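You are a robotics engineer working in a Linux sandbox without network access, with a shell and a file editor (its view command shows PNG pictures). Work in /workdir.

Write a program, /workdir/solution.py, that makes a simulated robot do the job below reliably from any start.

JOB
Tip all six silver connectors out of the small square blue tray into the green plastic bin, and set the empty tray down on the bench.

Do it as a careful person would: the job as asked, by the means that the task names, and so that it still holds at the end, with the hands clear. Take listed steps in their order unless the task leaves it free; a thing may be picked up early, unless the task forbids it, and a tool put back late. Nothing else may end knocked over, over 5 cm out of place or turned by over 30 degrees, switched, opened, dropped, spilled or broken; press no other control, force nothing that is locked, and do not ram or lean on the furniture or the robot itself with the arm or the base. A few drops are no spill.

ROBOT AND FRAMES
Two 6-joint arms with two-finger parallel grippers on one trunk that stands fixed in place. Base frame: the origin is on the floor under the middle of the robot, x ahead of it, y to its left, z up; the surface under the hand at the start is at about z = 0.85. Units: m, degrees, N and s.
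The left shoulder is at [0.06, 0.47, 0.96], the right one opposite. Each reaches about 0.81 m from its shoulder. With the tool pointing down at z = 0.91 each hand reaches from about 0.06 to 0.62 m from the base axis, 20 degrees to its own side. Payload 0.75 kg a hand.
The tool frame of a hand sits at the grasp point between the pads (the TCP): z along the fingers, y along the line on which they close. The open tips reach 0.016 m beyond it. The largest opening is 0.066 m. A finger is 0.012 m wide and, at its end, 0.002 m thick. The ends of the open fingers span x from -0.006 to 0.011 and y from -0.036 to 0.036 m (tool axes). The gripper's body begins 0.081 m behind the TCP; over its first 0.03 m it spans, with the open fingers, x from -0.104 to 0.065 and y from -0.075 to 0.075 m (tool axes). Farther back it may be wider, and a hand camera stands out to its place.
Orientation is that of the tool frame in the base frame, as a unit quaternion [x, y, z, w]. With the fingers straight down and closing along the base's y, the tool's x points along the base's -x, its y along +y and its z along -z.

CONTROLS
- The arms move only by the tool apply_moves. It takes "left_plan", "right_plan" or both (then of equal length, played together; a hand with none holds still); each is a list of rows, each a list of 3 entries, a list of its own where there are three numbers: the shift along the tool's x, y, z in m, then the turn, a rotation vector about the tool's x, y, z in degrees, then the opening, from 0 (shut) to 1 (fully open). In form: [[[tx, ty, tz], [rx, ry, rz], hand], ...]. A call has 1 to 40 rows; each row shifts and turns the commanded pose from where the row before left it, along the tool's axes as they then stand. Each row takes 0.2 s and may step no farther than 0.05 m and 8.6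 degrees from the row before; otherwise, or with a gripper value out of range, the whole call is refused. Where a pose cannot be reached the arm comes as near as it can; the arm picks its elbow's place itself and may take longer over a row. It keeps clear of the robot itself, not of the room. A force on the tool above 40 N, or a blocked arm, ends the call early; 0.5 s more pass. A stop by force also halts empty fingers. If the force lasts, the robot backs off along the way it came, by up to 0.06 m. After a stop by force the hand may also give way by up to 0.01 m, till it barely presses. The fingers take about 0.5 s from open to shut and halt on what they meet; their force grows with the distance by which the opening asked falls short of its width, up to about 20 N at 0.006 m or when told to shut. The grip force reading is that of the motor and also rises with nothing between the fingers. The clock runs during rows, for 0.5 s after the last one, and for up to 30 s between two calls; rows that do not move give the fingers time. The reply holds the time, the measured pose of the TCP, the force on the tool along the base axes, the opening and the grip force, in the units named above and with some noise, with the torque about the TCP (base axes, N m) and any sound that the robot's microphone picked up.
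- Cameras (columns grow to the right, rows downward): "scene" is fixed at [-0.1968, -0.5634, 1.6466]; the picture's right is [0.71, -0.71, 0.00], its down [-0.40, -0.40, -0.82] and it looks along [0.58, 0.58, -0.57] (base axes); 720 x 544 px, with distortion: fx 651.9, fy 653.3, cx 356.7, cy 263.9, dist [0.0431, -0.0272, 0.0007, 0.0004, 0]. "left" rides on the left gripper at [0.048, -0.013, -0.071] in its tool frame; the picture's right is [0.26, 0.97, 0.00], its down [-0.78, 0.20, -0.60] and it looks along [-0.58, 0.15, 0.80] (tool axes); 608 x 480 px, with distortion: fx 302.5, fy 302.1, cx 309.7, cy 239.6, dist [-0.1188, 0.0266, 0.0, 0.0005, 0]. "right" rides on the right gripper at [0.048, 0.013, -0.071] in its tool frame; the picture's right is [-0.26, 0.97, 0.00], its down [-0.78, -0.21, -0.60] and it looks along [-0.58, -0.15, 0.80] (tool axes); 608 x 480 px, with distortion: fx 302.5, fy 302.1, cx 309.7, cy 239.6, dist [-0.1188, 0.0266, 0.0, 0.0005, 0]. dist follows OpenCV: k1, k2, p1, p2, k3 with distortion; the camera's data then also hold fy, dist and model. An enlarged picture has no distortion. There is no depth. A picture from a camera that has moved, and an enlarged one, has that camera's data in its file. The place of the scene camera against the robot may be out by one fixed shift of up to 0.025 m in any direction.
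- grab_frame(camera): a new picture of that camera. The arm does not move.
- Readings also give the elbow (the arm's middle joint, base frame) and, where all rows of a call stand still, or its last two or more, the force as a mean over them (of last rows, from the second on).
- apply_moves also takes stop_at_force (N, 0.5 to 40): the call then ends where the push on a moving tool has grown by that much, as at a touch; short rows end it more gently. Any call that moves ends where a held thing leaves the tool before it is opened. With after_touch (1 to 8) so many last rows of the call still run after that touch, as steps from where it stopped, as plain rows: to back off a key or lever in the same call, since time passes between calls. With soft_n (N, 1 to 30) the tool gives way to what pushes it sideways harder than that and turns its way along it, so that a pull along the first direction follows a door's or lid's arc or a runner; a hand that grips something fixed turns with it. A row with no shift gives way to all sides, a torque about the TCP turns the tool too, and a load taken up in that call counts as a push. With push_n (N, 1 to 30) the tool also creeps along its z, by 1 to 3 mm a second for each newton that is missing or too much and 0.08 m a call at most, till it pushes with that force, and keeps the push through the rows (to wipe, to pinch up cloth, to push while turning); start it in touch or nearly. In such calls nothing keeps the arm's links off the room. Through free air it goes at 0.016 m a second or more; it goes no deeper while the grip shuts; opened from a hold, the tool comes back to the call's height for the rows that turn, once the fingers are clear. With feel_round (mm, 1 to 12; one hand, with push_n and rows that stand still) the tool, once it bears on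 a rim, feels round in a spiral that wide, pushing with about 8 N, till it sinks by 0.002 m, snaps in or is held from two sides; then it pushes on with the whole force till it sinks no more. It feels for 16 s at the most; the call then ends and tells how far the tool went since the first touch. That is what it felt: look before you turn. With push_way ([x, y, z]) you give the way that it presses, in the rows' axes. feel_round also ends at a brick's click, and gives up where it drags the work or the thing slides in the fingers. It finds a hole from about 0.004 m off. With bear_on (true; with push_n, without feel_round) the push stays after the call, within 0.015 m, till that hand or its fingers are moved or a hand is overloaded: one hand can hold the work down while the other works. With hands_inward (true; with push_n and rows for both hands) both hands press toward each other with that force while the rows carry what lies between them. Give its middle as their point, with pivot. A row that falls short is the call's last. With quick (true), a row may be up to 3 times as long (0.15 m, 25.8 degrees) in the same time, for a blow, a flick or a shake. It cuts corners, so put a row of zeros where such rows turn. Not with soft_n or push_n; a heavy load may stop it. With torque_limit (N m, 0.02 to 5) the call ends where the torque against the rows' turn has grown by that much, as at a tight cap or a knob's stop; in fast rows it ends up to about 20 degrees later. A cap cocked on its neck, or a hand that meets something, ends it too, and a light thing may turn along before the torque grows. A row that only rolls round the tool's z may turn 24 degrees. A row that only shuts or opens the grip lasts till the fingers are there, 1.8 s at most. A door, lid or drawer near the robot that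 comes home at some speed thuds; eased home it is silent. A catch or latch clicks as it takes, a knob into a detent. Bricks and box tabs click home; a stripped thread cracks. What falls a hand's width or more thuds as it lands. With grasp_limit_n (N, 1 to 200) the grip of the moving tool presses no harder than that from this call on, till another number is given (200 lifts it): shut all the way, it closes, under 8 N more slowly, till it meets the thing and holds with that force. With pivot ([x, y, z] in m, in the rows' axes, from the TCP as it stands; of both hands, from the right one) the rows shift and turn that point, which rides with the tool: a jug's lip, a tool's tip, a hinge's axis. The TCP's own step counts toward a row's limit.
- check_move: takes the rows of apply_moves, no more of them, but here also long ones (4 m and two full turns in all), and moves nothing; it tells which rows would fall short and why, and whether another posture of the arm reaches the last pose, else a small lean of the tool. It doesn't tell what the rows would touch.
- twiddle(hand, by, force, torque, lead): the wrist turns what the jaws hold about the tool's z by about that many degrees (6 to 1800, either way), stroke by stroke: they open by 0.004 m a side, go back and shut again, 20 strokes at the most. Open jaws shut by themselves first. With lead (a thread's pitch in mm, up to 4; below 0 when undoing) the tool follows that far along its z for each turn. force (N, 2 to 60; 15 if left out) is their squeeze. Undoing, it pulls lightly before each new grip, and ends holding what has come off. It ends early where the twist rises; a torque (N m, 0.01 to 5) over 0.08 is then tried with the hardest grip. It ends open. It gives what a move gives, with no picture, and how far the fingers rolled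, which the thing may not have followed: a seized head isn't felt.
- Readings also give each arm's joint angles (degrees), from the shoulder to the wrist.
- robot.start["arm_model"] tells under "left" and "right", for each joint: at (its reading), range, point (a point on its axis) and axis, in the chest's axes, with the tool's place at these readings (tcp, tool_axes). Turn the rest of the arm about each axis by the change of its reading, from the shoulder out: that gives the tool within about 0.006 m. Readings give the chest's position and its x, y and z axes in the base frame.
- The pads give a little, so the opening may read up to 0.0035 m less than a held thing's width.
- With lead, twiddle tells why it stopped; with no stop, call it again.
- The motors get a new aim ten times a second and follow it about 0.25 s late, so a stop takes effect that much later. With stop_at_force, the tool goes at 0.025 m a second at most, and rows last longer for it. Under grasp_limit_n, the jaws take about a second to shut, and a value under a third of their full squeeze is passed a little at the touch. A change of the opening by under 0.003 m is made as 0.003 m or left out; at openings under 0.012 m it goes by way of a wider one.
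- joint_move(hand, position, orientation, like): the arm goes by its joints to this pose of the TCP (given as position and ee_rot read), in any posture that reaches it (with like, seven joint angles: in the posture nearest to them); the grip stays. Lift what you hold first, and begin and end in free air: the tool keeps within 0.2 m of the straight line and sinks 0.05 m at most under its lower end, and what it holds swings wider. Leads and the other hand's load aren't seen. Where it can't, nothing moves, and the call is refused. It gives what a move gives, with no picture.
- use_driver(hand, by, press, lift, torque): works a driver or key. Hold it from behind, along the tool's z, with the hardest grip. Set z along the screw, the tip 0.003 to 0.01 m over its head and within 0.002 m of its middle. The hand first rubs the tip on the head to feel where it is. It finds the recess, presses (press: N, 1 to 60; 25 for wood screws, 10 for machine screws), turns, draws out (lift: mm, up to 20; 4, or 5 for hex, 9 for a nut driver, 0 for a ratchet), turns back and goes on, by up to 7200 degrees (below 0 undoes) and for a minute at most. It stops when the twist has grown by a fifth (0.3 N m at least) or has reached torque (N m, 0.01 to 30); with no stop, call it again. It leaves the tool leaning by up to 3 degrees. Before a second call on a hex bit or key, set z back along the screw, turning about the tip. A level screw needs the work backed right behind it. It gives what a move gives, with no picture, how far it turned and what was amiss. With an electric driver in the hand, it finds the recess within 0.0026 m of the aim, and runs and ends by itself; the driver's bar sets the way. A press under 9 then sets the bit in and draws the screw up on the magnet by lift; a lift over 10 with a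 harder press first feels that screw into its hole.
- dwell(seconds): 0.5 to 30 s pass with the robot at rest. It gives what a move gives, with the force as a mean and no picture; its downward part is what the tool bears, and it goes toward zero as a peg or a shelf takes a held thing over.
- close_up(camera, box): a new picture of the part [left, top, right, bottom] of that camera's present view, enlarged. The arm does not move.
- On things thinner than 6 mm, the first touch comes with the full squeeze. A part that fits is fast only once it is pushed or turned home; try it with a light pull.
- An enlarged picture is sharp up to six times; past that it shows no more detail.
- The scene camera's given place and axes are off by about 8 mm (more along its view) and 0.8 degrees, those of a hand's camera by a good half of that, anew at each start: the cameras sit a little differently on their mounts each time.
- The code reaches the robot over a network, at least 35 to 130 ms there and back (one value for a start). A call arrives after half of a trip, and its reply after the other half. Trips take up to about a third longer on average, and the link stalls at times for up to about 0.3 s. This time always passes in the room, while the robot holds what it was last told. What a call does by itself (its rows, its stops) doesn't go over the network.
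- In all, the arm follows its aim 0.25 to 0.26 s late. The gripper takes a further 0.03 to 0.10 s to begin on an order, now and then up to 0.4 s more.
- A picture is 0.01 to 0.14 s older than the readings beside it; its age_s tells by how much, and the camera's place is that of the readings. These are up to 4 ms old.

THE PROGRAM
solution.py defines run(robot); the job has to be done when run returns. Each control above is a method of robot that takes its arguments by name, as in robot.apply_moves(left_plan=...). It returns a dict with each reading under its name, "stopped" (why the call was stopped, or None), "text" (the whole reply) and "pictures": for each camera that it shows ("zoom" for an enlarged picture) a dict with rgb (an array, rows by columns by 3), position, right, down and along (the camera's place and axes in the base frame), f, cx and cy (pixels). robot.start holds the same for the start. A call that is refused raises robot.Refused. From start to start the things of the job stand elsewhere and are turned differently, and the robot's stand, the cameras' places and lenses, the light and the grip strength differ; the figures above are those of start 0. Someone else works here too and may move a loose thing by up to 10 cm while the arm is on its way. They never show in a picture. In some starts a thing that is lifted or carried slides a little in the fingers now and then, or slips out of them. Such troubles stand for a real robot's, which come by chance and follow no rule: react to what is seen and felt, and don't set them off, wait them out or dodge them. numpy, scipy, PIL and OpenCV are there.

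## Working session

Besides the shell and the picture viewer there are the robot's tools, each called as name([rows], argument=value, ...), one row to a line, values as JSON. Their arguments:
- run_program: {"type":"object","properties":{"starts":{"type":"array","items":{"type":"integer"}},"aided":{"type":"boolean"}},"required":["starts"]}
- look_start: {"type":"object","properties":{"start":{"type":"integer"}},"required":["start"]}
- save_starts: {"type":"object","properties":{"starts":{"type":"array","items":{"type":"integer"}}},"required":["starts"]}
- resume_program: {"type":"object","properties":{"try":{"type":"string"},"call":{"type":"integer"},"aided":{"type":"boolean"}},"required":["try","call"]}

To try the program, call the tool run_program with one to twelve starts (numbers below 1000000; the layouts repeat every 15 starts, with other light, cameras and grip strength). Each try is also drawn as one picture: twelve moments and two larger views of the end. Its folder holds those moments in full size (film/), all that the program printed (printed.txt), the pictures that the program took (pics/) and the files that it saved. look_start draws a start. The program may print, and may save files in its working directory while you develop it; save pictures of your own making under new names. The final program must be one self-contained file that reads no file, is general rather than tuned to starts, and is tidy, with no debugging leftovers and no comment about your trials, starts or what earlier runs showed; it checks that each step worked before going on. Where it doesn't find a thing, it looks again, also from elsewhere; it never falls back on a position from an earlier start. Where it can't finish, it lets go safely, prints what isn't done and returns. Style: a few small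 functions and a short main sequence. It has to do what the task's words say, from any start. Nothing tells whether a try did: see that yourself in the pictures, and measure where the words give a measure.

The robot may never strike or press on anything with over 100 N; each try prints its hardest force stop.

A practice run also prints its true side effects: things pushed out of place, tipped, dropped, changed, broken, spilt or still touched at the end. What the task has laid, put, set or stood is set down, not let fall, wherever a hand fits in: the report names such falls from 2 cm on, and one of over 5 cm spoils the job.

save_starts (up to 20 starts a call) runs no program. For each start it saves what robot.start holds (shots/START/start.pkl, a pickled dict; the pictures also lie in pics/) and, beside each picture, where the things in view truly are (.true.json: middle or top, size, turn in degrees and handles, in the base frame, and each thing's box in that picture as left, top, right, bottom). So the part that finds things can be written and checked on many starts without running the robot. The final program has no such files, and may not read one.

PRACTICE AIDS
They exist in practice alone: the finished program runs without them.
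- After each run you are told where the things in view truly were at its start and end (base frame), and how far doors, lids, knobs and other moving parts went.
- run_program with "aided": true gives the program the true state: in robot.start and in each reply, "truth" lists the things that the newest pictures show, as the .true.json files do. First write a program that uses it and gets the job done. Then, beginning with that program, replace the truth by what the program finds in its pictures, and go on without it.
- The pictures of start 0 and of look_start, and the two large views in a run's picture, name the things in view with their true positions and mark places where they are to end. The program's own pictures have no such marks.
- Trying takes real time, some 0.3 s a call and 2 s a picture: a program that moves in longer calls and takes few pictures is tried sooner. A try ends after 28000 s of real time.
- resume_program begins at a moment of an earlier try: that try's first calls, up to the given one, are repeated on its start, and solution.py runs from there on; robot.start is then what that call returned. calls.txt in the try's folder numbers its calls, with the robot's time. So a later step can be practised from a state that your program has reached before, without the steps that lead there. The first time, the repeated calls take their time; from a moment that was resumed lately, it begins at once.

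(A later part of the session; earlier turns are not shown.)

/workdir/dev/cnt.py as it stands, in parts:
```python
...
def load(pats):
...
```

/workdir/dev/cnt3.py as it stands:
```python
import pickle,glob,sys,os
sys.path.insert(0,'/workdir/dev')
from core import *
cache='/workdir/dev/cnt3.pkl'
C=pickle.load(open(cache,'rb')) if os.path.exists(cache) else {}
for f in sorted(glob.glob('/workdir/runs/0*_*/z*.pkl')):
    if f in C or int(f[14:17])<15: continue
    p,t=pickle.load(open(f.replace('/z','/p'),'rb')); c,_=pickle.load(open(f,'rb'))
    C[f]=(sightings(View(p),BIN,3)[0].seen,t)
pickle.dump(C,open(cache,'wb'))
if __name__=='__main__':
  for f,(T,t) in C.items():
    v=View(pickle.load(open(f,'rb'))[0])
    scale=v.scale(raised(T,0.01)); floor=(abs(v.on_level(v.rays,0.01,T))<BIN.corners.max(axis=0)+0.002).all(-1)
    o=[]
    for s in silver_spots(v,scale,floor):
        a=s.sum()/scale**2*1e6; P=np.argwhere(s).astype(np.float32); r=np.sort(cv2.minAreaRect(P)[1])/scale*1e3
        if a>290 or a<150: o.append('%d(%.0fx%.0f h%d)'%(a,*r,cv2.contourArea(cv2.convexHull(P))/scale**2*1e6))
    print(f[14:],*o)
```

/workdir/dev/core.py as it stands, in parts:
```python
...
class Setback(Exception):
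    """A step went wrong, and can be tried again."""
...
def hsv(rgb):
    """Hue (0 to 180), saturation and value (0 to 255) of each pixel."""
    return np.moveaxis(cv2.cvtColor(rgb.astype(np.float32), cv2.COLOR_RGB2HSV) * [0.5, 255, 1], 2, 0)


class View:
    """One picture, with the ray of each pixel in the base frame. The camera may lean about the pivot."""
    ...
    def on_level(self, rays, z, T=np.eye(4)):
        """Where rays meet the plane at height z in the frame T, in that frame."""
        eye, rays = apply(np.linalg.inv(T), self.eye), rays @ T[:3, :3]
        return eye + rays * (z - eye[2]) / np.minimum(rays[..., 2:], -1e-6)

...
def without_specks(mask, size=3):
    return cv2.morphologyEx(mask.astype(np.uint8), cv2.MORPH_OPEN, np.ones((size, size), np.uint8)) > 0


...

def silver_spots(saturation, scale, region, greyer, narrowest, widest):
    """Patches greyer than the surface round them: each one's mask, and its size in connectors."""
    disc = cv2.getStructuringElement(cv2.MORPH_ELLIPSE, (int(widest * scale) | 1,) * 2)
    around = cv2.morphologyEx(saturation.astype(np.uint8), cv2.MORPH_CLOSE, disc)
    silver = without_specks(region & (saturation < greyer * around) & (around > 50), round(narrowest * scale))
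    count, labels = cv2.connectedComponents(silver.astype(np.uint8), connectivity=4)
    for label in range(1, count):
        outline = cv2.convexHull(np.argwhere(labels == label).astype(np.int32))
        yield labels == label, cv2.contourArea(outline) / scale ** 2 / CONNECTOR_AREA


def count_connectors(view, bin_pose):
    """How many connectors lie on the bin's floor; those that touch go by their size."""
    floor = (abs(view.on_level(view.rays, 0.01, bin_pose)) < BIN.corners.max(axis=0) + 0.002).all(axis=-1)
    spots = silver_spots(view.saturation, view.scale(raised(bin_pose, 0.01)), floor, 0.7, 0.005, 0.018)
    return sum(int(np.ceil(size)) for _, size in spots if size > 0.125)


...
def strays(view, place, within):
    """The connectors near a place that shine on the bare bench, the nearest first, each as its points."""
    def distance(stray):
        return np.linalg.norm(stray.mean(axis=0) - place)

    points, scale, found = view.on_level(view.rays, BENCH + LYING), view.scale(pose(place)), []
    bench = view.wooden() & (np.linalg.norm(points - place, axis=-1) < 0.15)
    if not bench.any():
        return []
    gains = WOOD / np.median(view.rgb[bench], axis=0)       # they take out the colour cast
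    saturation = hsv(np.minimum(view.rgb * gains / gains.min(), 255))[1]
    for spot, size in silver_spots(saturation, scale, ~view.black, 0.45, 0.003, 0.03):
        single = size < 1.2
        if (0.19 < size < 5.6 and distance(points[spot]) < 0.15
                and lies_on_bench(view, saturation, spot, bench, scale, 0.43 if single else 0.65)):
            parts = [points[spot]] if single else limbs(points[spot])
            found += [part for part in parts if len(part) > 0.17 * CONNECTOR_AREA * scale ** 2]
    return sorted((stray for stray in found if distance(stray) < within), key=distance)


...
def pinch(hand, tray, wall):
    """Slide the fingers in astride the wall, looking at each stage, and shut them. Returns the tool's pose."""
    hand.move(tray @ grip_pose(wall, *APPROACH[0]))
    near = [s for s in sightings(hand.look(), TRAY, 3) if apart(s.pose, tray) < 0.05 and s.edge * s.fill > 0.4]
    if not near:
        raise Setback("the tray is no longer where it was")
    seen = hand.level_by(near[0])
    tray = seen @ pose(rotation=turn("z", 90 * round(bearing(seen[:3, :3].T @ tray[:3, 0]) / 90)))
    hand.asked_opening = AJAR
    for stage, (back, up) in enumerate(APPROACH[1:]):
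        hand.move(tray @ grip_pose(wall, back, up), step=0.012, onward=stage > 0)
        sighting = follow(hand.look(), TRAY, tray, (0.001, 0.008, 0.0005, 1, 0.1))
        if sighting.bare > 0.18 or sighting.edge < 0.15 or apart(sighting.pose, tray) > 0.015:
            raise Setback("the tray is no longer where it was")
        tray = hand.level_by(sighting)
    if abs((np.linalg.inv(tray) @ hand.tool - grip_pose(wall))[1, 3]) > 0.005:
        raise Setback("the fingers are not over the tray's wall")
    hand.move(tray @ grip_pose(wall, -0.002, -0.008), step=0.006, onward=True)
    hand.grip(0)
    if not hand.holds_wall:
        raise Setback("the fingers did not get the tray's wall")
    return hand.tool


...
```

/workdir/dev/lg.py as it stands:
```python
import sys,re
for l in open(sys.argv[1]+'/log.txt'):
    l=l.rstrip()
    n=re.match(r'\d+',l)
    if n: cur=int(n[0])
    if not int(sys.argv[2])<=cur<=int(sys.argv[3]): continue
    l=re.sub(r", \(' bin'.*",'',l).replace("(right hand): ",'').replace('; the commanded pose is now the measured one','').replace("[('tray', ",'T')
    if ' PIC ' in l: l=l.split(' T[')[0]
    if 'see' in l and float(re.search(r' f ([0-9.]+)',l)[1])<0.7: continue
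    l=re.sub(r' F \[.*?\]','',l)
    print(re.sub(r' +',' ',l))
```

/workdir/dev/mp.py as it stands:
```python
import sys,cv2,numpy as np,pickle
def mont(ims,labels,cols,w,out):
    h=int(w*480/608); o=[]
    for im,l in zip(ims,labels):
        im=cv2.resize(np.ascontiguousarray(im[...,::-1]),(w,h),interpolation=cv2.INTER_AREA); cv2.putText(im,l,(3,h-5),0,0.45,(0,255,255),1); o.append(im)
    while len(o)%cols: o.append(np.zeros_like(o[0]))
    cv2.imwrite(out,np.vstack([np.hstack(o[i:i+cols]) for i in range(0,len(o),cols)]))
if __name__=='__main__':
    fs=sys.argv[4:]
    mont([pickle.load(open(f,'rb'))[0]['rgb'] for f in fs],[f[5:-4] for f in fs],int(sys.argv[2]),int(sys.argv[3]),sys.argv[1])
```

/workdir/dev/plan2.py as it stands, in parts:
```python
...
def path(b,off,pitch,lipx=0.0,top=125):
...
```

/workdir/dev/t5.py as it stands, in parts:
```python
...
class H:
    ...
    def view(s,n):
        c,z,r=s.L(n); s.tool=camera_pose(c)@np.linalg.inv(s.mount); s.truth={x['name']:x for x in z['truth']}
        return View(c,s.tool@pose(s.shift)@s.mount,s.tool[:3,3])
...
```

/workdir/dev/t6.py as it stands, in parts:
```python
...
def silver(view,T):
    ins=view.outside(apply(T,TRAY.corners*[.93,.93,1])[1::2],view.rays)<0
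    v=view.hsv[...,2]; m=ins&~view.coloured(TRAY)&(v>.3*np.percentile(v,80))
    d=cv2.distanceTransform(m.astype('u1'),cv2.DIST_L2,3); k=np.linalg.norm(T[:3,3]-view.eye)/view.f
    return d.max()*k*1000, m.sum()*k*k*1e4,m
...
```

```bash
cd /workdir && cat > dev/st4.py <<'E'
import sys,glob,pickle,re,importlib,numpy as np
sys.path.insert(0,'/workdir/dev')
import core as M
from multiprocessing import Pool
real=M.lies_on_bench
def parts(view, saturation, spot, bench, scale, least_share):
    cv2=M.cv2
    gap = cv2.distanceTransform((~spot).astype(np.uint8), cv2.DIST_L2, 3) / scale
    ring = (gap > 0.003) & (gap < 0.012) & ~view.black
    share, no_glare = np.sum(ring & bench) / max(1, ring.sum()), bench & (view.value < 250)
    if not (ring & no_glare).any(): return share,9,9,0
    tint = np.median(view.hue[ring & no_glare]) - np.median(view.hue[no_glare])
    return share, tint-5*(1-share), np.median(saturation[spot])/np.median(saturation[ring & bench]), np.percentile(view.value[spot], 90)/np.median(view.value[bench])
def job(f):
    p,t=pickle.load(open(f,'rb'))
    if not t: return None
    v=M.View(p); P=v.on_level(v.rays,M.BENCH+M.LYING); c=P[170,305]
    C=[np.array(x['centre']) for x in t if x['name']=='camera connector' and x['centre'][2] in (0.857,0.864)]
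    if not C: return None
    x=min(C,key=lambda x:np.linalg.norm(x-c)); x[2]=M.BENCH+M.LYING
    if np.linalg.norm(x-c)>0.06: return None
    M.lies_on_bench=real
    a=[s.mean(0)-x for s in M.strays(v,x,0.04)]
    info=[]
    M.lies_on_bench=lambda *k: info.append((np.linalg.norm(P[k[2]].mean(0)-x),parts(*k))) or True
    b=[s.mean(0)-x for s in M.strays(v,x,0.04)]
    return f[14:-4],a,b,sorted(info)[:1],len(C)
if __name__=='__main__':
    fs=[]
    for d in sorted(glob.glob('/workdir/runs/01[2-9]_*')+glob.glob('/workdir/runs/02*')):
        fs+=[f'{d}/p{int(l.split()[0]):03d}.pkl' for l in open(d+'/log.txt') if re.search('PIC right pick_up',l)]
    R=[r for r in Pool(2).map(job,fs) if r]
    print(len(R),'strict found',sum(bool(r[1]) for r in R),'loose found',sum(bool(r[2]) for r in R))
    for f,a,b,i,n in R:
        if not a or (b and np.linalg.norm(a[0]-b[0])>1e-6): print(f,n,[(x[:2]*1000).round().astype(int).tolist() for x in a],[(x[:2]*1000).round().astype(int).tolist() for x in b],np.round(i[0][1],2) if i else '')
E
time python dev/st4.py
```

```text
183 strict found 168 loose found 175
020_start62/p047 6 [] [[-18, -10]] [ 0.57 -2.1   0.39  0.83]
020_start62/p148 2 [] [[-20, -18]] [ 0.38 -3.04  0.33  0.89]
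020_start65/p127 2 [] [] [1.   0.24 0.12 0.99]
024_start72/p075 4 [] [] [ 0.46 -0.83  0.1   1.79]
024_start80/p108 2 [[0, -19]] [[-12, 7], [0, -19], [-30, 3], [-14, 27]] [ 0.59 -2.28  0.12  1.92]
026_start72/p114 5 [] [[-6, 1], [-12, 16], [-26, 26]] [ 0.64 -0.61  0.17  1.55]
026_start90/p196 2 [] [[-3, -3]] [0.98 0.36 0.39 1.12]
026_start90/p198 2 [] [] 
026_start93/p075 4 [[23, -8]] [[-9, 1], [-6, -12], [23, -8], [-24, -10]] [ 0.57 -2.25  0.07  1.9 ]
026_start93/p077 4 [] [[-4, -7], [-24, -4], [-20, -15]] [ 0.58 -2.29  0.05  1.94]
028_start93/p098 1 [] [[20, 19]] [0.97 0.34 0.4  1.07]
028_start93/p111 1 [] [] 
028_start93/p126 1 [] [] 
028_start93/p217 1 [] [] 
028_start93/p232 1 [] [] 
028_start95/p105 2 [] [] [ 0.35 -4.66  0.37  0.82]
028_start95/p138 2 [] [[10, -4]] [ 1.   -0.01  0.37  1.09]
real	0m30.272s
user	0m57.922s
sys	0m0.922s
```

```bash
cd /workdir && cp dev/core.py dev/core_028.py && python - <<'E'
s=open('dev/core.py').read()
old="""    saturation = hsv(np.minimum(view.rgb * gains / gains.min(), 255))[1]
"""
new="""    hue, saturation, _ = hsv(np.minimum(view.rgb * gains / gains.min(), 255))
    saturation[(abs(hue - 70) < 35) & (saturation < 90)] *= 0.4     # silver mirrors the bin's green
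"""
assert old in s
open('dev/core_w.py','w').write(s.replace(old,new))
E
sed -i 's/^import core as M/M=importlib.import_module(sys.argv[1])/' dev/st4.py; time python dev/st4.py core_w; python dev/st3.py core | cut -c1-900;  python dev/st3.py core_w | cut -c1-900
```

```text
183 strict found 173 loose found 179
020_start62/p045 6 [] [[-13, -10]] [ 0.53 -2.3   0.18  0.78]
020_start62/p148 2 [] [[14, -8], [-19, -19]] [0.   5.61 0.23 1.02]
020_start65/p127 2 [] [] [1.   0.24 0.09 0.99]
024_start72/p075 4 [] [] [ 0.46 -0.75  0.09  1.78]
024_start80/p108 2 [[0, -19]] [[-12, 7], [0, -19], [-30, 3], [-14, 27]] [ 0.58 -2.32  0.1   1.92]
026_start72/p114 5 [] [[-6, 1], [-12, 16], [-26, 26]] [ 0.64 -0.61  0.17  1.55]
026_start90/p196 2 [] [[-3, -3]] [0.98 0.36 0.39 1.12]
026_start90/p198 2 [] [] 
026_start93/p075 4 [[23, -8]] [[-9, 1], [-6, -12], [23, -8], [-24, -10]] [ 0.57 -2.25  0.07  1.9 ]
026_start93/p077 4 [] [[-4, -7], [-24, -4], [-20, -15]] [ 0.58 -2.29  0.04  1.94]
028_start95/p105 2 [] [] [ 0.35 -4.66  0.37  0.82]
028_start95/p138 2 [] [[10, -4]] [ 1.   -0.01  0.37  1.09]
958 {'true': 741, 'false': 11, 'miss': 71}
false 013_start6/p059[ 0.284 -0.189]; 017_start49/p025[ 0.524 -0.222]; 022_start72/p083[ 0.572 -0.032]; 023_start72/p133[ 0.568 -0.03 ]; 026_start72/p259[ 0.479 -0.53 ]; 026_start91/p349[ 0.502 -0.599]; 028_start72/p083[ 0.367 -0.18 ]; 028_start72/p100[ 0.373 -0.179]; 028_start72/p102[ 0.368 -0.181]; 028_start72/p119[ 0.373 -0.179]; 028_start72/p138[ 0.372 -0.179]
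miss 020_start62/p040[ 0.505 -0.244]; 020_start62/p059[ 0.505 -0.244]; 026_start80/p027[ 0.389 -0.256]; 026_start80/p027[ 0.429 -0.23 ]; 026_start80/p041[ 0.389 -0.255]; 026_start80/p041[ 0.378 -0.236]; 026_start80/p041[ 0.429 -0.23 ]; 026_start80/p055[ 0.389 -0.255]; 026_start80/p055[ 0.378 -0.236]; 026_start80/p055[ 0.429 -0.23 ]; 026_start80/p069[ 0.389 -0.255]; 026_start80/p069[ 0.378 -0.236]; 026_start80/p069[ 0.42  -0.232]; 026_start80/p083[ 0.388 -0.255]; 026_start80/p083[ 0.377 -0.237]; 026_start80/p083[ 0.408 -0.234]; 026_start80/p097[ 0.364 -0.26 ]; 026_start80/p097[ 0.358 -0.239]; 026_start80/p097[ 0.381 -0.239]; 026_start80/p111[ 0.364 -0.261]; 026_start80/p111[ 0.358 -0.241]; 026_start80/p111[ 0.381 -0.24 ]; 026_start80/p125[ 0.363 -0.265]; 026_start80/p125[ 0.356 -0.245]; 026_start80/p125[ 0.379 -0.242]; 026_start80/p139[ 0.365 -0.278]; 026_start80/p139[ 0.356 -0.259]; 026_
958 {'true': 737, 'false': 37, 'miss': 75}
false 012_start30/p034[ 0.486 -0.106]; 012_start33/p034[ 0.522 -0.051]; 012_start36/p034[ 0.492 -0.165]; 012_start39/p034[ 0.533 -0.089]; 013_start6/p059[ 0.284 -0.189]; 013_start9/p025[ 0.534 -0.085]; 013_start9/p042[ 0.535 -0.087]; 016_start43/p074[ 0.529 -0.105]; 017_start43/p023[ 0.529 -0.106]; 017_start43/p037[ 0.529 -0.107]; 017_start49/p025[ 0.524 -0.222]; 018_start43/p025[ 0.529 -0.106]; 018_start43/p128[ 0.527 -0.223]; 019_start61/p025[ 0.481 -0.067]; 020_start61/p025[ 0.48  -0.068]; 021_start69/p016[ 0.534 -0.089]; 022_start72/p083[ 0.572 -0.032]; 023_start72/p133[ 0.568 -0.03 ]; 024_start102/p008[ 0.495 -0.117]; 024_start81/p034[ 0.5   -0.153]; 024_start85/p122[ 0.414 -0.078]; 026_start72/p029[ 0.723 -0.162]; 026_start85/p027[ 0.384 -0.402]; 026_start85/p068[ 0.378 -0.399]; 026_start85/p083[ 0.393 -0.402]; 026_start85/p099[ 0.477 -0.355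]; 026_start85/p099[ 0.445 -0.303]; 026_s
miss 020_start62/p040[ 0.505 -0.244]; 020_start62/p059[ 0.505 -0.244]; 024_start72/p126[0.347 0.096]; 024_start72/p126[0.266 0.08 ]; 024_start80/p084[0.438 0.015]; 024_start80/p103[0.438 0.015]; 026_start80/p027[ 0.389 -0.256]; 026_start80/p027[ 0.429 -0.23 ]; 026_start80/p041[ 0.389 -0.255]; 026_start80/p041[ 0.378 -0.236]; 026_start80/p041[ 0.429 -0.23 ]; 026_start80/p055[ 0.389 -0.255]; 026_start80/p055[ 0.378 -0.236]; 026_start80/p055[ 0.429 -0.23 ]; 026_start80/p069[ 0.389 -0.255]; 026_start80/p069[ 0.378 -0.236]; 026_start80/p069[ 0.42  -0.232]; 026_start80/p083[ 0.388 -0.255]; 026_start80/p083[ 0.377 -0.237]; 026_start80/p083[ 0.408 -0.234]; 026_start80/p097[ 0.364 -0.26 ]; 026_start80/p097[ 0.358 -0.239]; 026_start80/p097[ 0.381 -0.239]; 026_start80/p111[ 0.364 -0.261]; 026_start80/p111[ 0.358 -0.241]; 026_start80/p111[ 0.381 -0.24 ]; 026_start80/p125[ 0.363 -0.265]; 026_start80/
real	0m32.046s
user	1m2.356s
sys	0m0.758s
```

```bash
cd /workdir && python - <<'E'
s=open('dev/core.py').read()
def rep(a,b):
    global s
    assert s.count(a)==1,a
    s=s.replace(a,b)
rep("""        if not near:
            raise Setback("the connector is no longer where it was")
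        # From so low, a connector that stands on end seems to lie farther ahead.
        place = near[0].mean(axis=0)
        place -= max(0, (place - middle) @ ahead - 0.006) * ahead
""","""        if near:    # from so low, a connector that stands on end seems to lie farther ahead
            place = near[0].mean(axis=0)
            place -= max(0, (place - middle) @ ahead - 0.006) * ahead
        elif stage == 0:    # closer in, the hand's shadow may dull it
            raise Setback("the connector is no longer where it was")
""")
rep('''def silver_spots(saturation, scale, region, greyer, narrowest, widest):
    """Patches greyer than the surface round them: each one's mask, and its size in connectors."""
''','''def silver_spots(saturation, scale, region, narrowest, widest, factor, margin=0):
    """Patches greyer by a factor and a margin than the surface round them: their masks and sizes (in connectors)."""
''')
rep('''    silver = without_specks(region & (saturation < greyer * around) & (around > 50), round(narrowest * scale))
''','''    silver = region & (saturation < factor * around - margin) & (around > 50)
''')
rep("connectedComponents(silver.astype(np.uint8), connectivity=4)","connectedComponents(without_specks(silver, round(narrowest * scale)).astype(np.uint8), connectivity=4)") if 0 else None
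rep('''    count, labels = cv2.connectedComponents(silver.astype(np.uint8), connectivity=4)
''','''    silver = without_specks(silver, round(narrowest * scale))
    count, labels = cv2.connectedComponents(silver.astype(np.uint8), connectivity=4)
''')
rep("silver_spots(saturation, scale, ~view.black, 0.45, 0.003, 0.03)","silver_spots(saturation, scale, ~view.black, 0.003, 0.03, 0.45)")
open('dev/core.py','w').write(s)
E
cat > dev/cnt12.py <<'E'
import sys,pickle; sys.path.insert(0,'/workdir/dev')
from core import *
from multiprocessing import Pool
D=pickle.load(open('/tmp/cnt9.pkl','rb'))
def job(a):
    return a,[(f,n,[z for _,z in silver_spots(sat,sc,floor,*a)]) for f,n,rgb,sat,val,sc,floor in D]
with Pool(2) as p:
    for a,out in p.map(job,[(n,w,g,o) for n in (.003,.0035,.004) for w in (.015,.016,.017) for g,o in ((.8,18),(.85,22),(.85,26),(.9,30))]):
        r=[]
        for lo,unit in product((.125,.15,.18),(.85,1,1.1)):
            d=np.array([sum(int(np.ceil(z/unit)) for z in s if z>lo)-n for f,n,s in out])
            r.append('%d/%d'%((d>0).sum(),(d<0).sum()))
        print(a,*r)
E
python dev/cnt12.py
```

```text
(0.003, 0.015, 0.8, 18) 5/7 1/7 1/7 4/7 0/7 0/7 3/9 0/10 0/10
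(0.003, 0.015, 0.85, 22) 4/7 2/7 1/7 3/7 1/7 0/7 3/9 1/9 0/9
(0.003, 0.015, 0.85, 26) 7/8 4/8 3/8 5/9 2/9 1/9 3/13 1/14 0/14
(0.003, 0.015, 0.9, 30) 5/9 2/9 1/9 4/9 1/9 0/9 3/13 1/14 0/14
(0.003, 0.016, 0.8, 18) 7/1 4/1 3/3 6/1 3/1 2/3 4/1 2/2 1/4
(0.003, 0.016, 0.85, 22) 6/1 5/1 3/3 5/1 4/1 2/3 4/1 3/1 1/3
(0.003, 0.016, 0.85, 26) 6/2 3/2 2/2 5/2 2/2 1/2 3/3 1/4 0/4
(0.003, 0.016, 0.9, 30) 6/1 3/1 2/1 5/1 2/1 1/1 3/2 1/3 0/3
(0.003, 0.017, 0.8, 18) 6/1 4/1 2/3 6/1 4/1 2/3 4/1 3/2 1/4
(0.003, 0.017, 0.85, 22) 5/1 5/1 4/3 5/1 5/1 4/3 4/1 4/1 3/3
(0.003, 0.017, 0.85, 26) 5/2 2/2 1/2 5/2 2/2 1/2 3/2 1/3 0/3
(0.003, 0.017, 0.9, 30) 6/1 2/1 2/1 6/1 2/1 2/1 5/1 2/2 2/2
(0.0035, 0.015, 0.8, 18) 3/7 0/7 0/7 3/8 0/8 0/8 3/11 0/11 0/11
(0.0035, 0.015, 0.85, 22) 5/7 2/7 1/7 4/7 1/7 0/7 3/10 1/11 0/11
(0.0035, 0.015, 0.85, 26) 5/10 3/10 3/10 3/10 1/10 1/10 2/14 0/14 0/14
(0.0035, 0.015, 0.9, 30) 3/10 2/10 1/10 2/10 1/10 0/10 2/14 1/14 0/14
(0.0035, 0.016, 0.8, 18) 4/3 2/3 1/4 4/4 2/4 1/5 4/4 2/4 1/5
(0.0035, 0.016, 0.85, 22) 6/1 4/1 2/2 5/1 3/1 1/2 4/1 3/2 1/3
(0.0035, 0.016, 0.85, 26) 4/4 1/4 1/4 4/4 1/4 1/4 3/5 0/5 0/5
(0.0035, 0.016, 0.9, 30) 4/2 2/2 1/2 4/2 2/2 1/2 3/3 1/3 0/3
(0.0035, 0.017, 0.8, 18) 5/2 3/2 1/3 5/2 3/2 1/3 4/2 3/3 1/4
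(0.0035, 0.017, 0.85, 22) 6/1 5/1 3/2 5/1 4/1 2/2 4/1 4/2 2/3
(0.0035, 0.017, 0.85, 26) 5/3 1/3 1/3 4/3 1/4 1/4 3/3 0/4 0/4
(0.0035, 0.017, 0.9, 30) 6/1 2/1 2/1 5/1 2/2 2/2 5/1 2/2 2/2
(0.004, 0.015, 0.8, 18) 2/8 0/8 0/8 2/8 0/8 0/8 2/12 0/12 0/12
(0.004, 0.015, 0.85, 22) 4/7 3/7 2/7 3/8 2/8 1/8 2/12 1/12 0/12
(0.004, 0.015, 0.85, 26) 4/10 3/10 3/10 2/10 1/10 1/10 1/14 0/14 0/14
(0.004, 0.015, 0.9, 30) 5/10 4/10 3/10 3/10 2/10 1/10 2/15 1/15 0/15
(0.004, 0.016, 0.8, 18) 3/4 1/4 1/5 3/4 1/4 1/5 3/4 1/4 1/5
(0.004, 0.016, 0.85, 22) 4/1 3/1 2/2 3/2 2/2 1/3 3/2 2/2 1/3
(0.004, 0.016, 0.85, 26) 4/4 2/4 2/4 3/4 1/4 1/4 2/5 0/5 0/5
(0.004, 0.016, 0.9, 30) 4/4 3/4 2/4 4/4 3/4 2/4 2/5 1/5 0/5
(0.004, 0.017, 0.8, 18) 5/3 1/3 1/4 4/3 1/4 1/5 4/3 1/4 1/5
(0.004, 0.017, 0.85, 22) 6/1 3/1 3/2 5/1 2/1 2/2 4/1 2/2 2/3
(0.004, 0.017, 0.85, 26) 4/3 2/3 2/3 4/4 2/4 2/4 2/4 0/4 0/4
(0.004, 0.017, 0.9, 30) 5/2 3/2 3/2 5/3 3/3 3/3 4/3 2/3 2/3
```

```bash
cd /workdir && python - <<'E'
s=open('dev/core.py').read()
a="floor, 0.7, 0.005, 0.018)"
assert s.count(a)==1
s=s.replace(a,"floor, 0.003, 0.017, 0.9, 30)")
open('dev/core.py','w').write(s)
E
awk 'length>120' dev/core.py; python - <<'E'
import sys,pickle; sys.path.insert(0,'/workdir/dev')
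from cnt3 import *
D={f:n for f,n,*_ in pickle.load(open('/tmp/cnt9.pkl','rb'))}
for f,(T,t) in C.items():
    n=count_connectors(View(pickle.load(open(f,'rb'))[0]),T)
    if n!=D.get(f[14:],6): print(f[14:],n,D.get(f[14:]))
print(len(C))
E
python dev/lg.py runs/028_start85 17 40 | cut -c1-170; python dev/mp.py /tmp/m.png 3 500 runs/028_start85/p0{25,27,29,31,33,35}.pkl 2>&1 | tail -1; ls runs/028_start85/*.pkl | head -20
```

```text
015_start43/z038.pkl 5 6
021_start67/z051.pkl 7 6
022_start74/z053.pkl 7 6
107
17 17.7 r pinch 6 [0.3986, -0.1943, 0.8702] trail [1 0 8] o 0.0182 T[0.4, -0.15, 0.858], -180.0, 0)
18 19.0 r grip 3 [0.3995, -0.1939, 0.8704] trail [2 0 9] o 0.0023 T[0.4, -0.148, 0.859], 180.0, 1)
19 21.2 r carry_to_bin 8 [0.3993, -0.1952, 0.9917] trail [ 0 -1 -17] o 0.0023 T[0.397, -0.148, 0.976], -179.0, 2)
20 22.5 r carry_to_bin 4 [0.3984, -0.1972, 1.0061] trail [-1 -3 -3] o 0.0023 T[0.397, -0.163, 0.966], -179.0, 30)
21 23.6 r grip 3 [0.3982, -0.1963, 1.0069] trail [-1 -2 -2] o 0.0064 T[0.394, -0.356, 0.859], 169.0, 179)
STAGED 30.62 [([0.394, -0.356, 0.859], 179), ([0.5, -0.3, 0.857], 97), ([0.407, -0.325, 0.857], 91), ([0.383, -0.279, 0.857], 90), ([0.418, -0.254, 0.857], 90), ([0.415, 
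22 24.8 r grip 3 [0.3986, -0.1961, 1.0078] trail [-1 -2 -1] o 0.0184 T[0.394, -0.356, 0.859], 169.0, 179)
23 25.5 r find 1 [0.3993, -0.1952, 1.0244] trail [ 1 1 -16] o 0.0184 T[0.394, -0.356, 0.859], 169.0, 179)
24 28.1 r find 10 [0.3612, -0.1511, 1.0412] trail [1 0 0] o 0.066 T[0.394, -0.356, 0.859], 169.0, 179)
25 PIC right find
 see tray [ 0.4089 -0.3577 0.8478] yaw -7.1 lean [ 4.1 -0.6] e 1.00 f 0.99 b 0.00 tip [-80.5 188.7 179.9]
26 30.2 r find 6 [0.373, -0.3449, 1.0334] trail [ 2 0 -7] o 0.066 T[0.394, -0.356, 0.859], 169.0, 179)
27 PIC right find
 see tray [ 0.391 -0.3516 0.8481] yaw -6.9 lean [ 2. -1.9] e 1.00 f 0.98 b 0.00 tip [-29.8 -1.8 171.8]
28 33.1 r pinch 10 [0.2631, -0.3916, 0.9366] trail [0 1 2] o 0.066 T[0.394, -0.356, 0.859], 169.0, 179)
29 PIC right pinch
 see tray [ 0.39 -0.3405 0.8504] yaw -7.3 lean [-2. 1.7] e 0.58 f 0.98 b 0.00 tip [-111.9 -66. 68.8]
30 35.0 r pinch 6 [0.3233, -0.3918, 0.9143] trail [-3 -3 1] o 0.0179 T[0.394, -0.356, 0.859], 169.0, 179)
31 PIC right pinch
 see tray [ 0.3885 -0.3446 0.8492] yaw -7.0 lean [-0.1 0.1] e 0.80 f 0.98 b 0.00 tip [-52.1 -54.7 47.2]
32 36.3 r pinch 3 [0.3502, -0.3951, 0.8984] trail [-1 -1 2] o 0.0179 T[0.394, -0.356, 0.859], 169.0, 179)
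33 PIC right pinch
 see tray [ 0.3879 -0.3463 0.8485] yaw -6.6 lean [-0. 0.1] e 0.70 f 0.99 b 0.00 tip [-25. -53.2 32.1]
34 37.4 r pinch 2 [0.3594, -0.3989, 0.89] trail [-3 -1 3] o 0.0179 T[0.394, -0.356, 0.859], 169.0, 179)
35 PIC right pinch
 see tray [ 0.3873 -0.3468 0.8482] yaw -6.4 lean [-0. 0.] e 0.73 f 0.99 b 0.00 tip [-14.9 -55. 23.7]
36 39.3 r pinch 6 [0.3906, -0.3986, 0.881] trail [ 8 3 22] o 0.0179 T[0.394, -0.356, 0.859], 169.0, 178)
37 40.6 r grip 3 [0.3876, -0.4013, 0.8685] trail [5 0 9] o 0.0 T[0.391, -0.338, 0.859], 175.0, 179)
38 42.0 r grip 3 [0.3874, -0.4015, 0.8681] trail [5 0 9] o 0.0177 T[0.393, -0.328, 0.859], 175.0, 179)
39 43.7 r find 6 [0.3845, -0.4018, 1.0318] trail [-3 0 -8] o 0.0179 T[0.393, -0.328, 0.859], 175.0, 179)
40 46.3 r find 10 [0.3522, -0.3431, 1.0396] trail [ 0 -3 0] o 0.0658 T[0.393, -0.328, 0.859], 175.0, 179)
runs/028_start85/p001.pkl
runs/028_start85/p003.pkl
runs/028_start85/p005.pkl
runs/028_start85/p006.pkl
runs/028_start85/p008.pkl
runs/028_start85/p010.pkl
runs/028_start85/p012.pkl
runs/028_start85/p014.pkl
runs/028_start85/p016.pkl
runs/028_start85/p025.pkl
runs/028_start85/p027.pkl
runs/028_start85/p029.pkl
runs/028_start85/p031.pkl
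runs/028_start85/p033.pkl
runs/028_start85/p035.pkl
runs/028_start85/p041.pkl
runs/028_start85/p043.pkl
runs/028_start85/p045.pkl
runs/028_start85/p047.pkl
runs/028_start85/p049.pkl
```

```bash
cd /workdir && cat dev/sl.py; python dev/sl.py 01? 02? | cut -c1-210
```

```text
import sys,glob,re,pickle,numpy as np
N=0;Ns=0
for d in sorted(sum([glob.glob(f'/workdir/runs/{a}_*') for a in sys.argv[1:]],[])):
    try: L=open(d+'/log.txt').read().split('\n')
    except FileNotFoundError: continue
    if any('STAGED' in l for l in L): continue
    N+=1; had=False
    for i,l in enumerate(L):
        if 'left the tool' in l:
            had=True
            n=int(l.split()[0]); 
            ps=sorted(glob.glob(d+'/p[0-9]*.pkl')); nums=[int(p[-7:-4]) for p in ps]
            before=[p for p,k in zip(ps,nums) if k<n and re.search(rf'^{k} PIC right pinch','\n'.join(L),re.M)][-1]
            after=[p for p,k in zip(ps,nums) if k>n][0]
            def st(p):
                t=pickle.load(open(p,'rb'))[1]
                if not t: return None
                tr=[x for x in t if x['name']=='screws tray']
                if not tr: return None
                tr=tr[0]; c=np.array(tr['centre']); a=np.radians(tr['yaw']); R=np.array([[np.cos(a),-np.sin(a)],[np.sin(a),np.cos(a)]])
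                C=[np.array(x['centre']) for x in t if x['name']=='camera connector']
                return c,tr['yaw'],tr['tilt'],sum(abs((x-c)[:2]@R).max()<0.052 for x in C),[((x-c)[:2]*100).round().astype(int).tolist() for x in C if x[2] in (0.857,0.864)]
            b,a=st(before),st(after)
            w=l.split()
            if b and a: print(d.split('/')[-1],n,w[3],re.search(r'row \d+',l)[0],'of',w[4],'moved',((a[0]-b[0])*1000).round().astype(int),'yaw',(a[1]-b[1]+180)%360-180,'tilt',a[2],'in',b[3],'->',a[3],'out',a[4])
            else: print(d.split('/')[-1],n,w[3],'no truth')
    Ns+=had
print(N,Ns)
010_start22 19 carry_to_bin no truth
010_start23 19 carry_to_bin no truth
010_start23 34 carry_to_bin no truth
010_start24 19 carry_to_bin no truth
010_start24 34 carry_to_bin no truth
010_start26 19 carry_to_bin no truth
012_start28 19 carry_to_bin row 6 of 9 moved [ -3 -11   0] yaw 1.0 tilt 0 in 6 -> 6 out []
013_start4 53 run row 6 of 8 moved [-5 -8  0] yaw 0.0 tilt 0 in 6 -> 6 out []
015_start40 19 carry_to_bin row 6 of 10 moved [-6 -4  0] yaw 1.0 tilt 0 in 6 -> 6 out []
015_start42 19 carry_to_bin row 8 of 10 moved [ -3 -22   0] yaw 0.0 tilt 0 in 6 -> 6 out []
015_start44 19 carry_to_bin row 7 of 10 moved [ -2 -11   0] yaw 3.0 tilt 0 in 6 -> 6 out []
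015_start49 21 carry_to_bin row 9 of 10 moved [  1 -40   0] yaw -1.0 tilt 0 in 6 -> 6 out [[1, 3]]
015_start49 36 carry_to_bin row 8 of 10 moved [ -2 -28   0] yaw 1.0 tilt 0 in 6 -> 6 out []
015_start49 59 set_down row 13 of 16 moved [  2 135   0] yaw 8.0 tilt 0 in 6 -> 0 out []
017_start43 19 carry_to_bin row 5 of 10 moved [-6 -3  0] yaw 1.0 tilt 0 in 6 -> 6 out []
017_start43 34 carry_to_bin row 10 of 10 moved [  6 -67   0] yaw 3.0 tilt 0 in 6 -> 4 out [[2, 8], [-2, 6]]
017_start49 21 carry_to_bin row 8 of 10 moved [ -1 -32   0] yaw -3.0 tilt 0 in 6 -> 5 out []
017_start58 19 carry_to_bin row 8 of 10 moved [ -1 -20   0] yaw -4.0 tilt 0 in 6 -> 6 out []
018_start43 22 carry_to_bin row 5 of 11 moved [ 16 -30   0] yaw 12.0 tilt 0 in 6 -> 1 out [[2, 11], [2, 21], [-4, 15], [-1, 11], [-7, 12]]
018_start43 36 carry_to_bin row 8 of 10 moved [  5 -25   0] yaw -5.0 tilt 0 in 1 -> 1 out [[2, 14], [2, 23], [-4, 18], [-1, 13], [-8, 14]]
018_start43 109 return_stray row 3 of 9 moved [0 3 0] yaw 0.0 tilt 0 in 1 -> 0 out [[2, 14], [2, 23], [-4, 17], [-1, 13], [-8, 14]]
019_start63 19 carry_to_bin row 8 of 10 moved [ -2 -24   0] yaw 0.0 tilt 0 in 6 -> 6 out []
024_start72 22 carry_to_bin row 8 of 11 moved [60 28  0] yaw 38.0 tilt 0 in 6 -> 2 out [[-2, 12], [-6, 17], [-14, 15], [-8, 2]]
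024_start80 19 lift row 10 of 10 moved [  7 -74   0] yaw 2.0 tilt 0 in 6 -> 2 out [[3, 19], [4, 12], [-10, -2], [1, 8]]
024_start80 169 lift row 7 of 10 moved [ -3 -13   0] yaw -1.0 tilt 0 in 4 -> 4 out []
024_start83 19 lift row 7 of 10 moved [ -1 -20   0] yaw -1.0 tilt 0 in 6 -> 6 out []
024_start85 71 lift row 6 of 10 moved [-6 -5  0] yaw 1.0 tilt 0 in 0 -> 0 out []
024_start85 88 set_down row 1 of 1 moved [69 29  0] yaw -16.0 tilt 0 in 0 -> 0 out []
024_start85 104 lift row 10 of 10 moved [16  6 10] yaw 34.0 tilt 11 in 0 -> 0 out []
024_start85 118 lift row 6 of 10 moved [-16  -8   0] yaw 2.0 tilt 8 in 0 -> 0 out []
024_start85 133 lift row 9 of 10 moved [-40 -15 -10] yaw 12.0 tilt 0 in 0 -> 0 out []
024_start87 21 lift row 6 of 10 moved [-2 -8  0] yaw 3.0 tilt 0 in 6 -> 6 out []
024_start88 19 lift row 7 of 10 moved [ -4 -15   0] yaw 2.0 tilt 0 in 6 -> 6 out []
027_start72 19 carry_to_bin row 5 of 5 moved [-4 -4  0] yaw 1.0 tilt 0 in 6 -> 6 out []
027_start85 19 carry_to_bin row 7 of 7 moved [  1 -43   0] yaw 2.0 tilt 0 in 6 -> 5 out [[3, 4], [-1, 9]]
78 23
```

```bash
cd /workdir && cp dev/core.py solution.py && python -m pyflakes solution.py 2>&1 | head; python -c "import solution" && wc -l solution.py
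```

```text
python3.13: No module named pyflakes
850 solution.py
```

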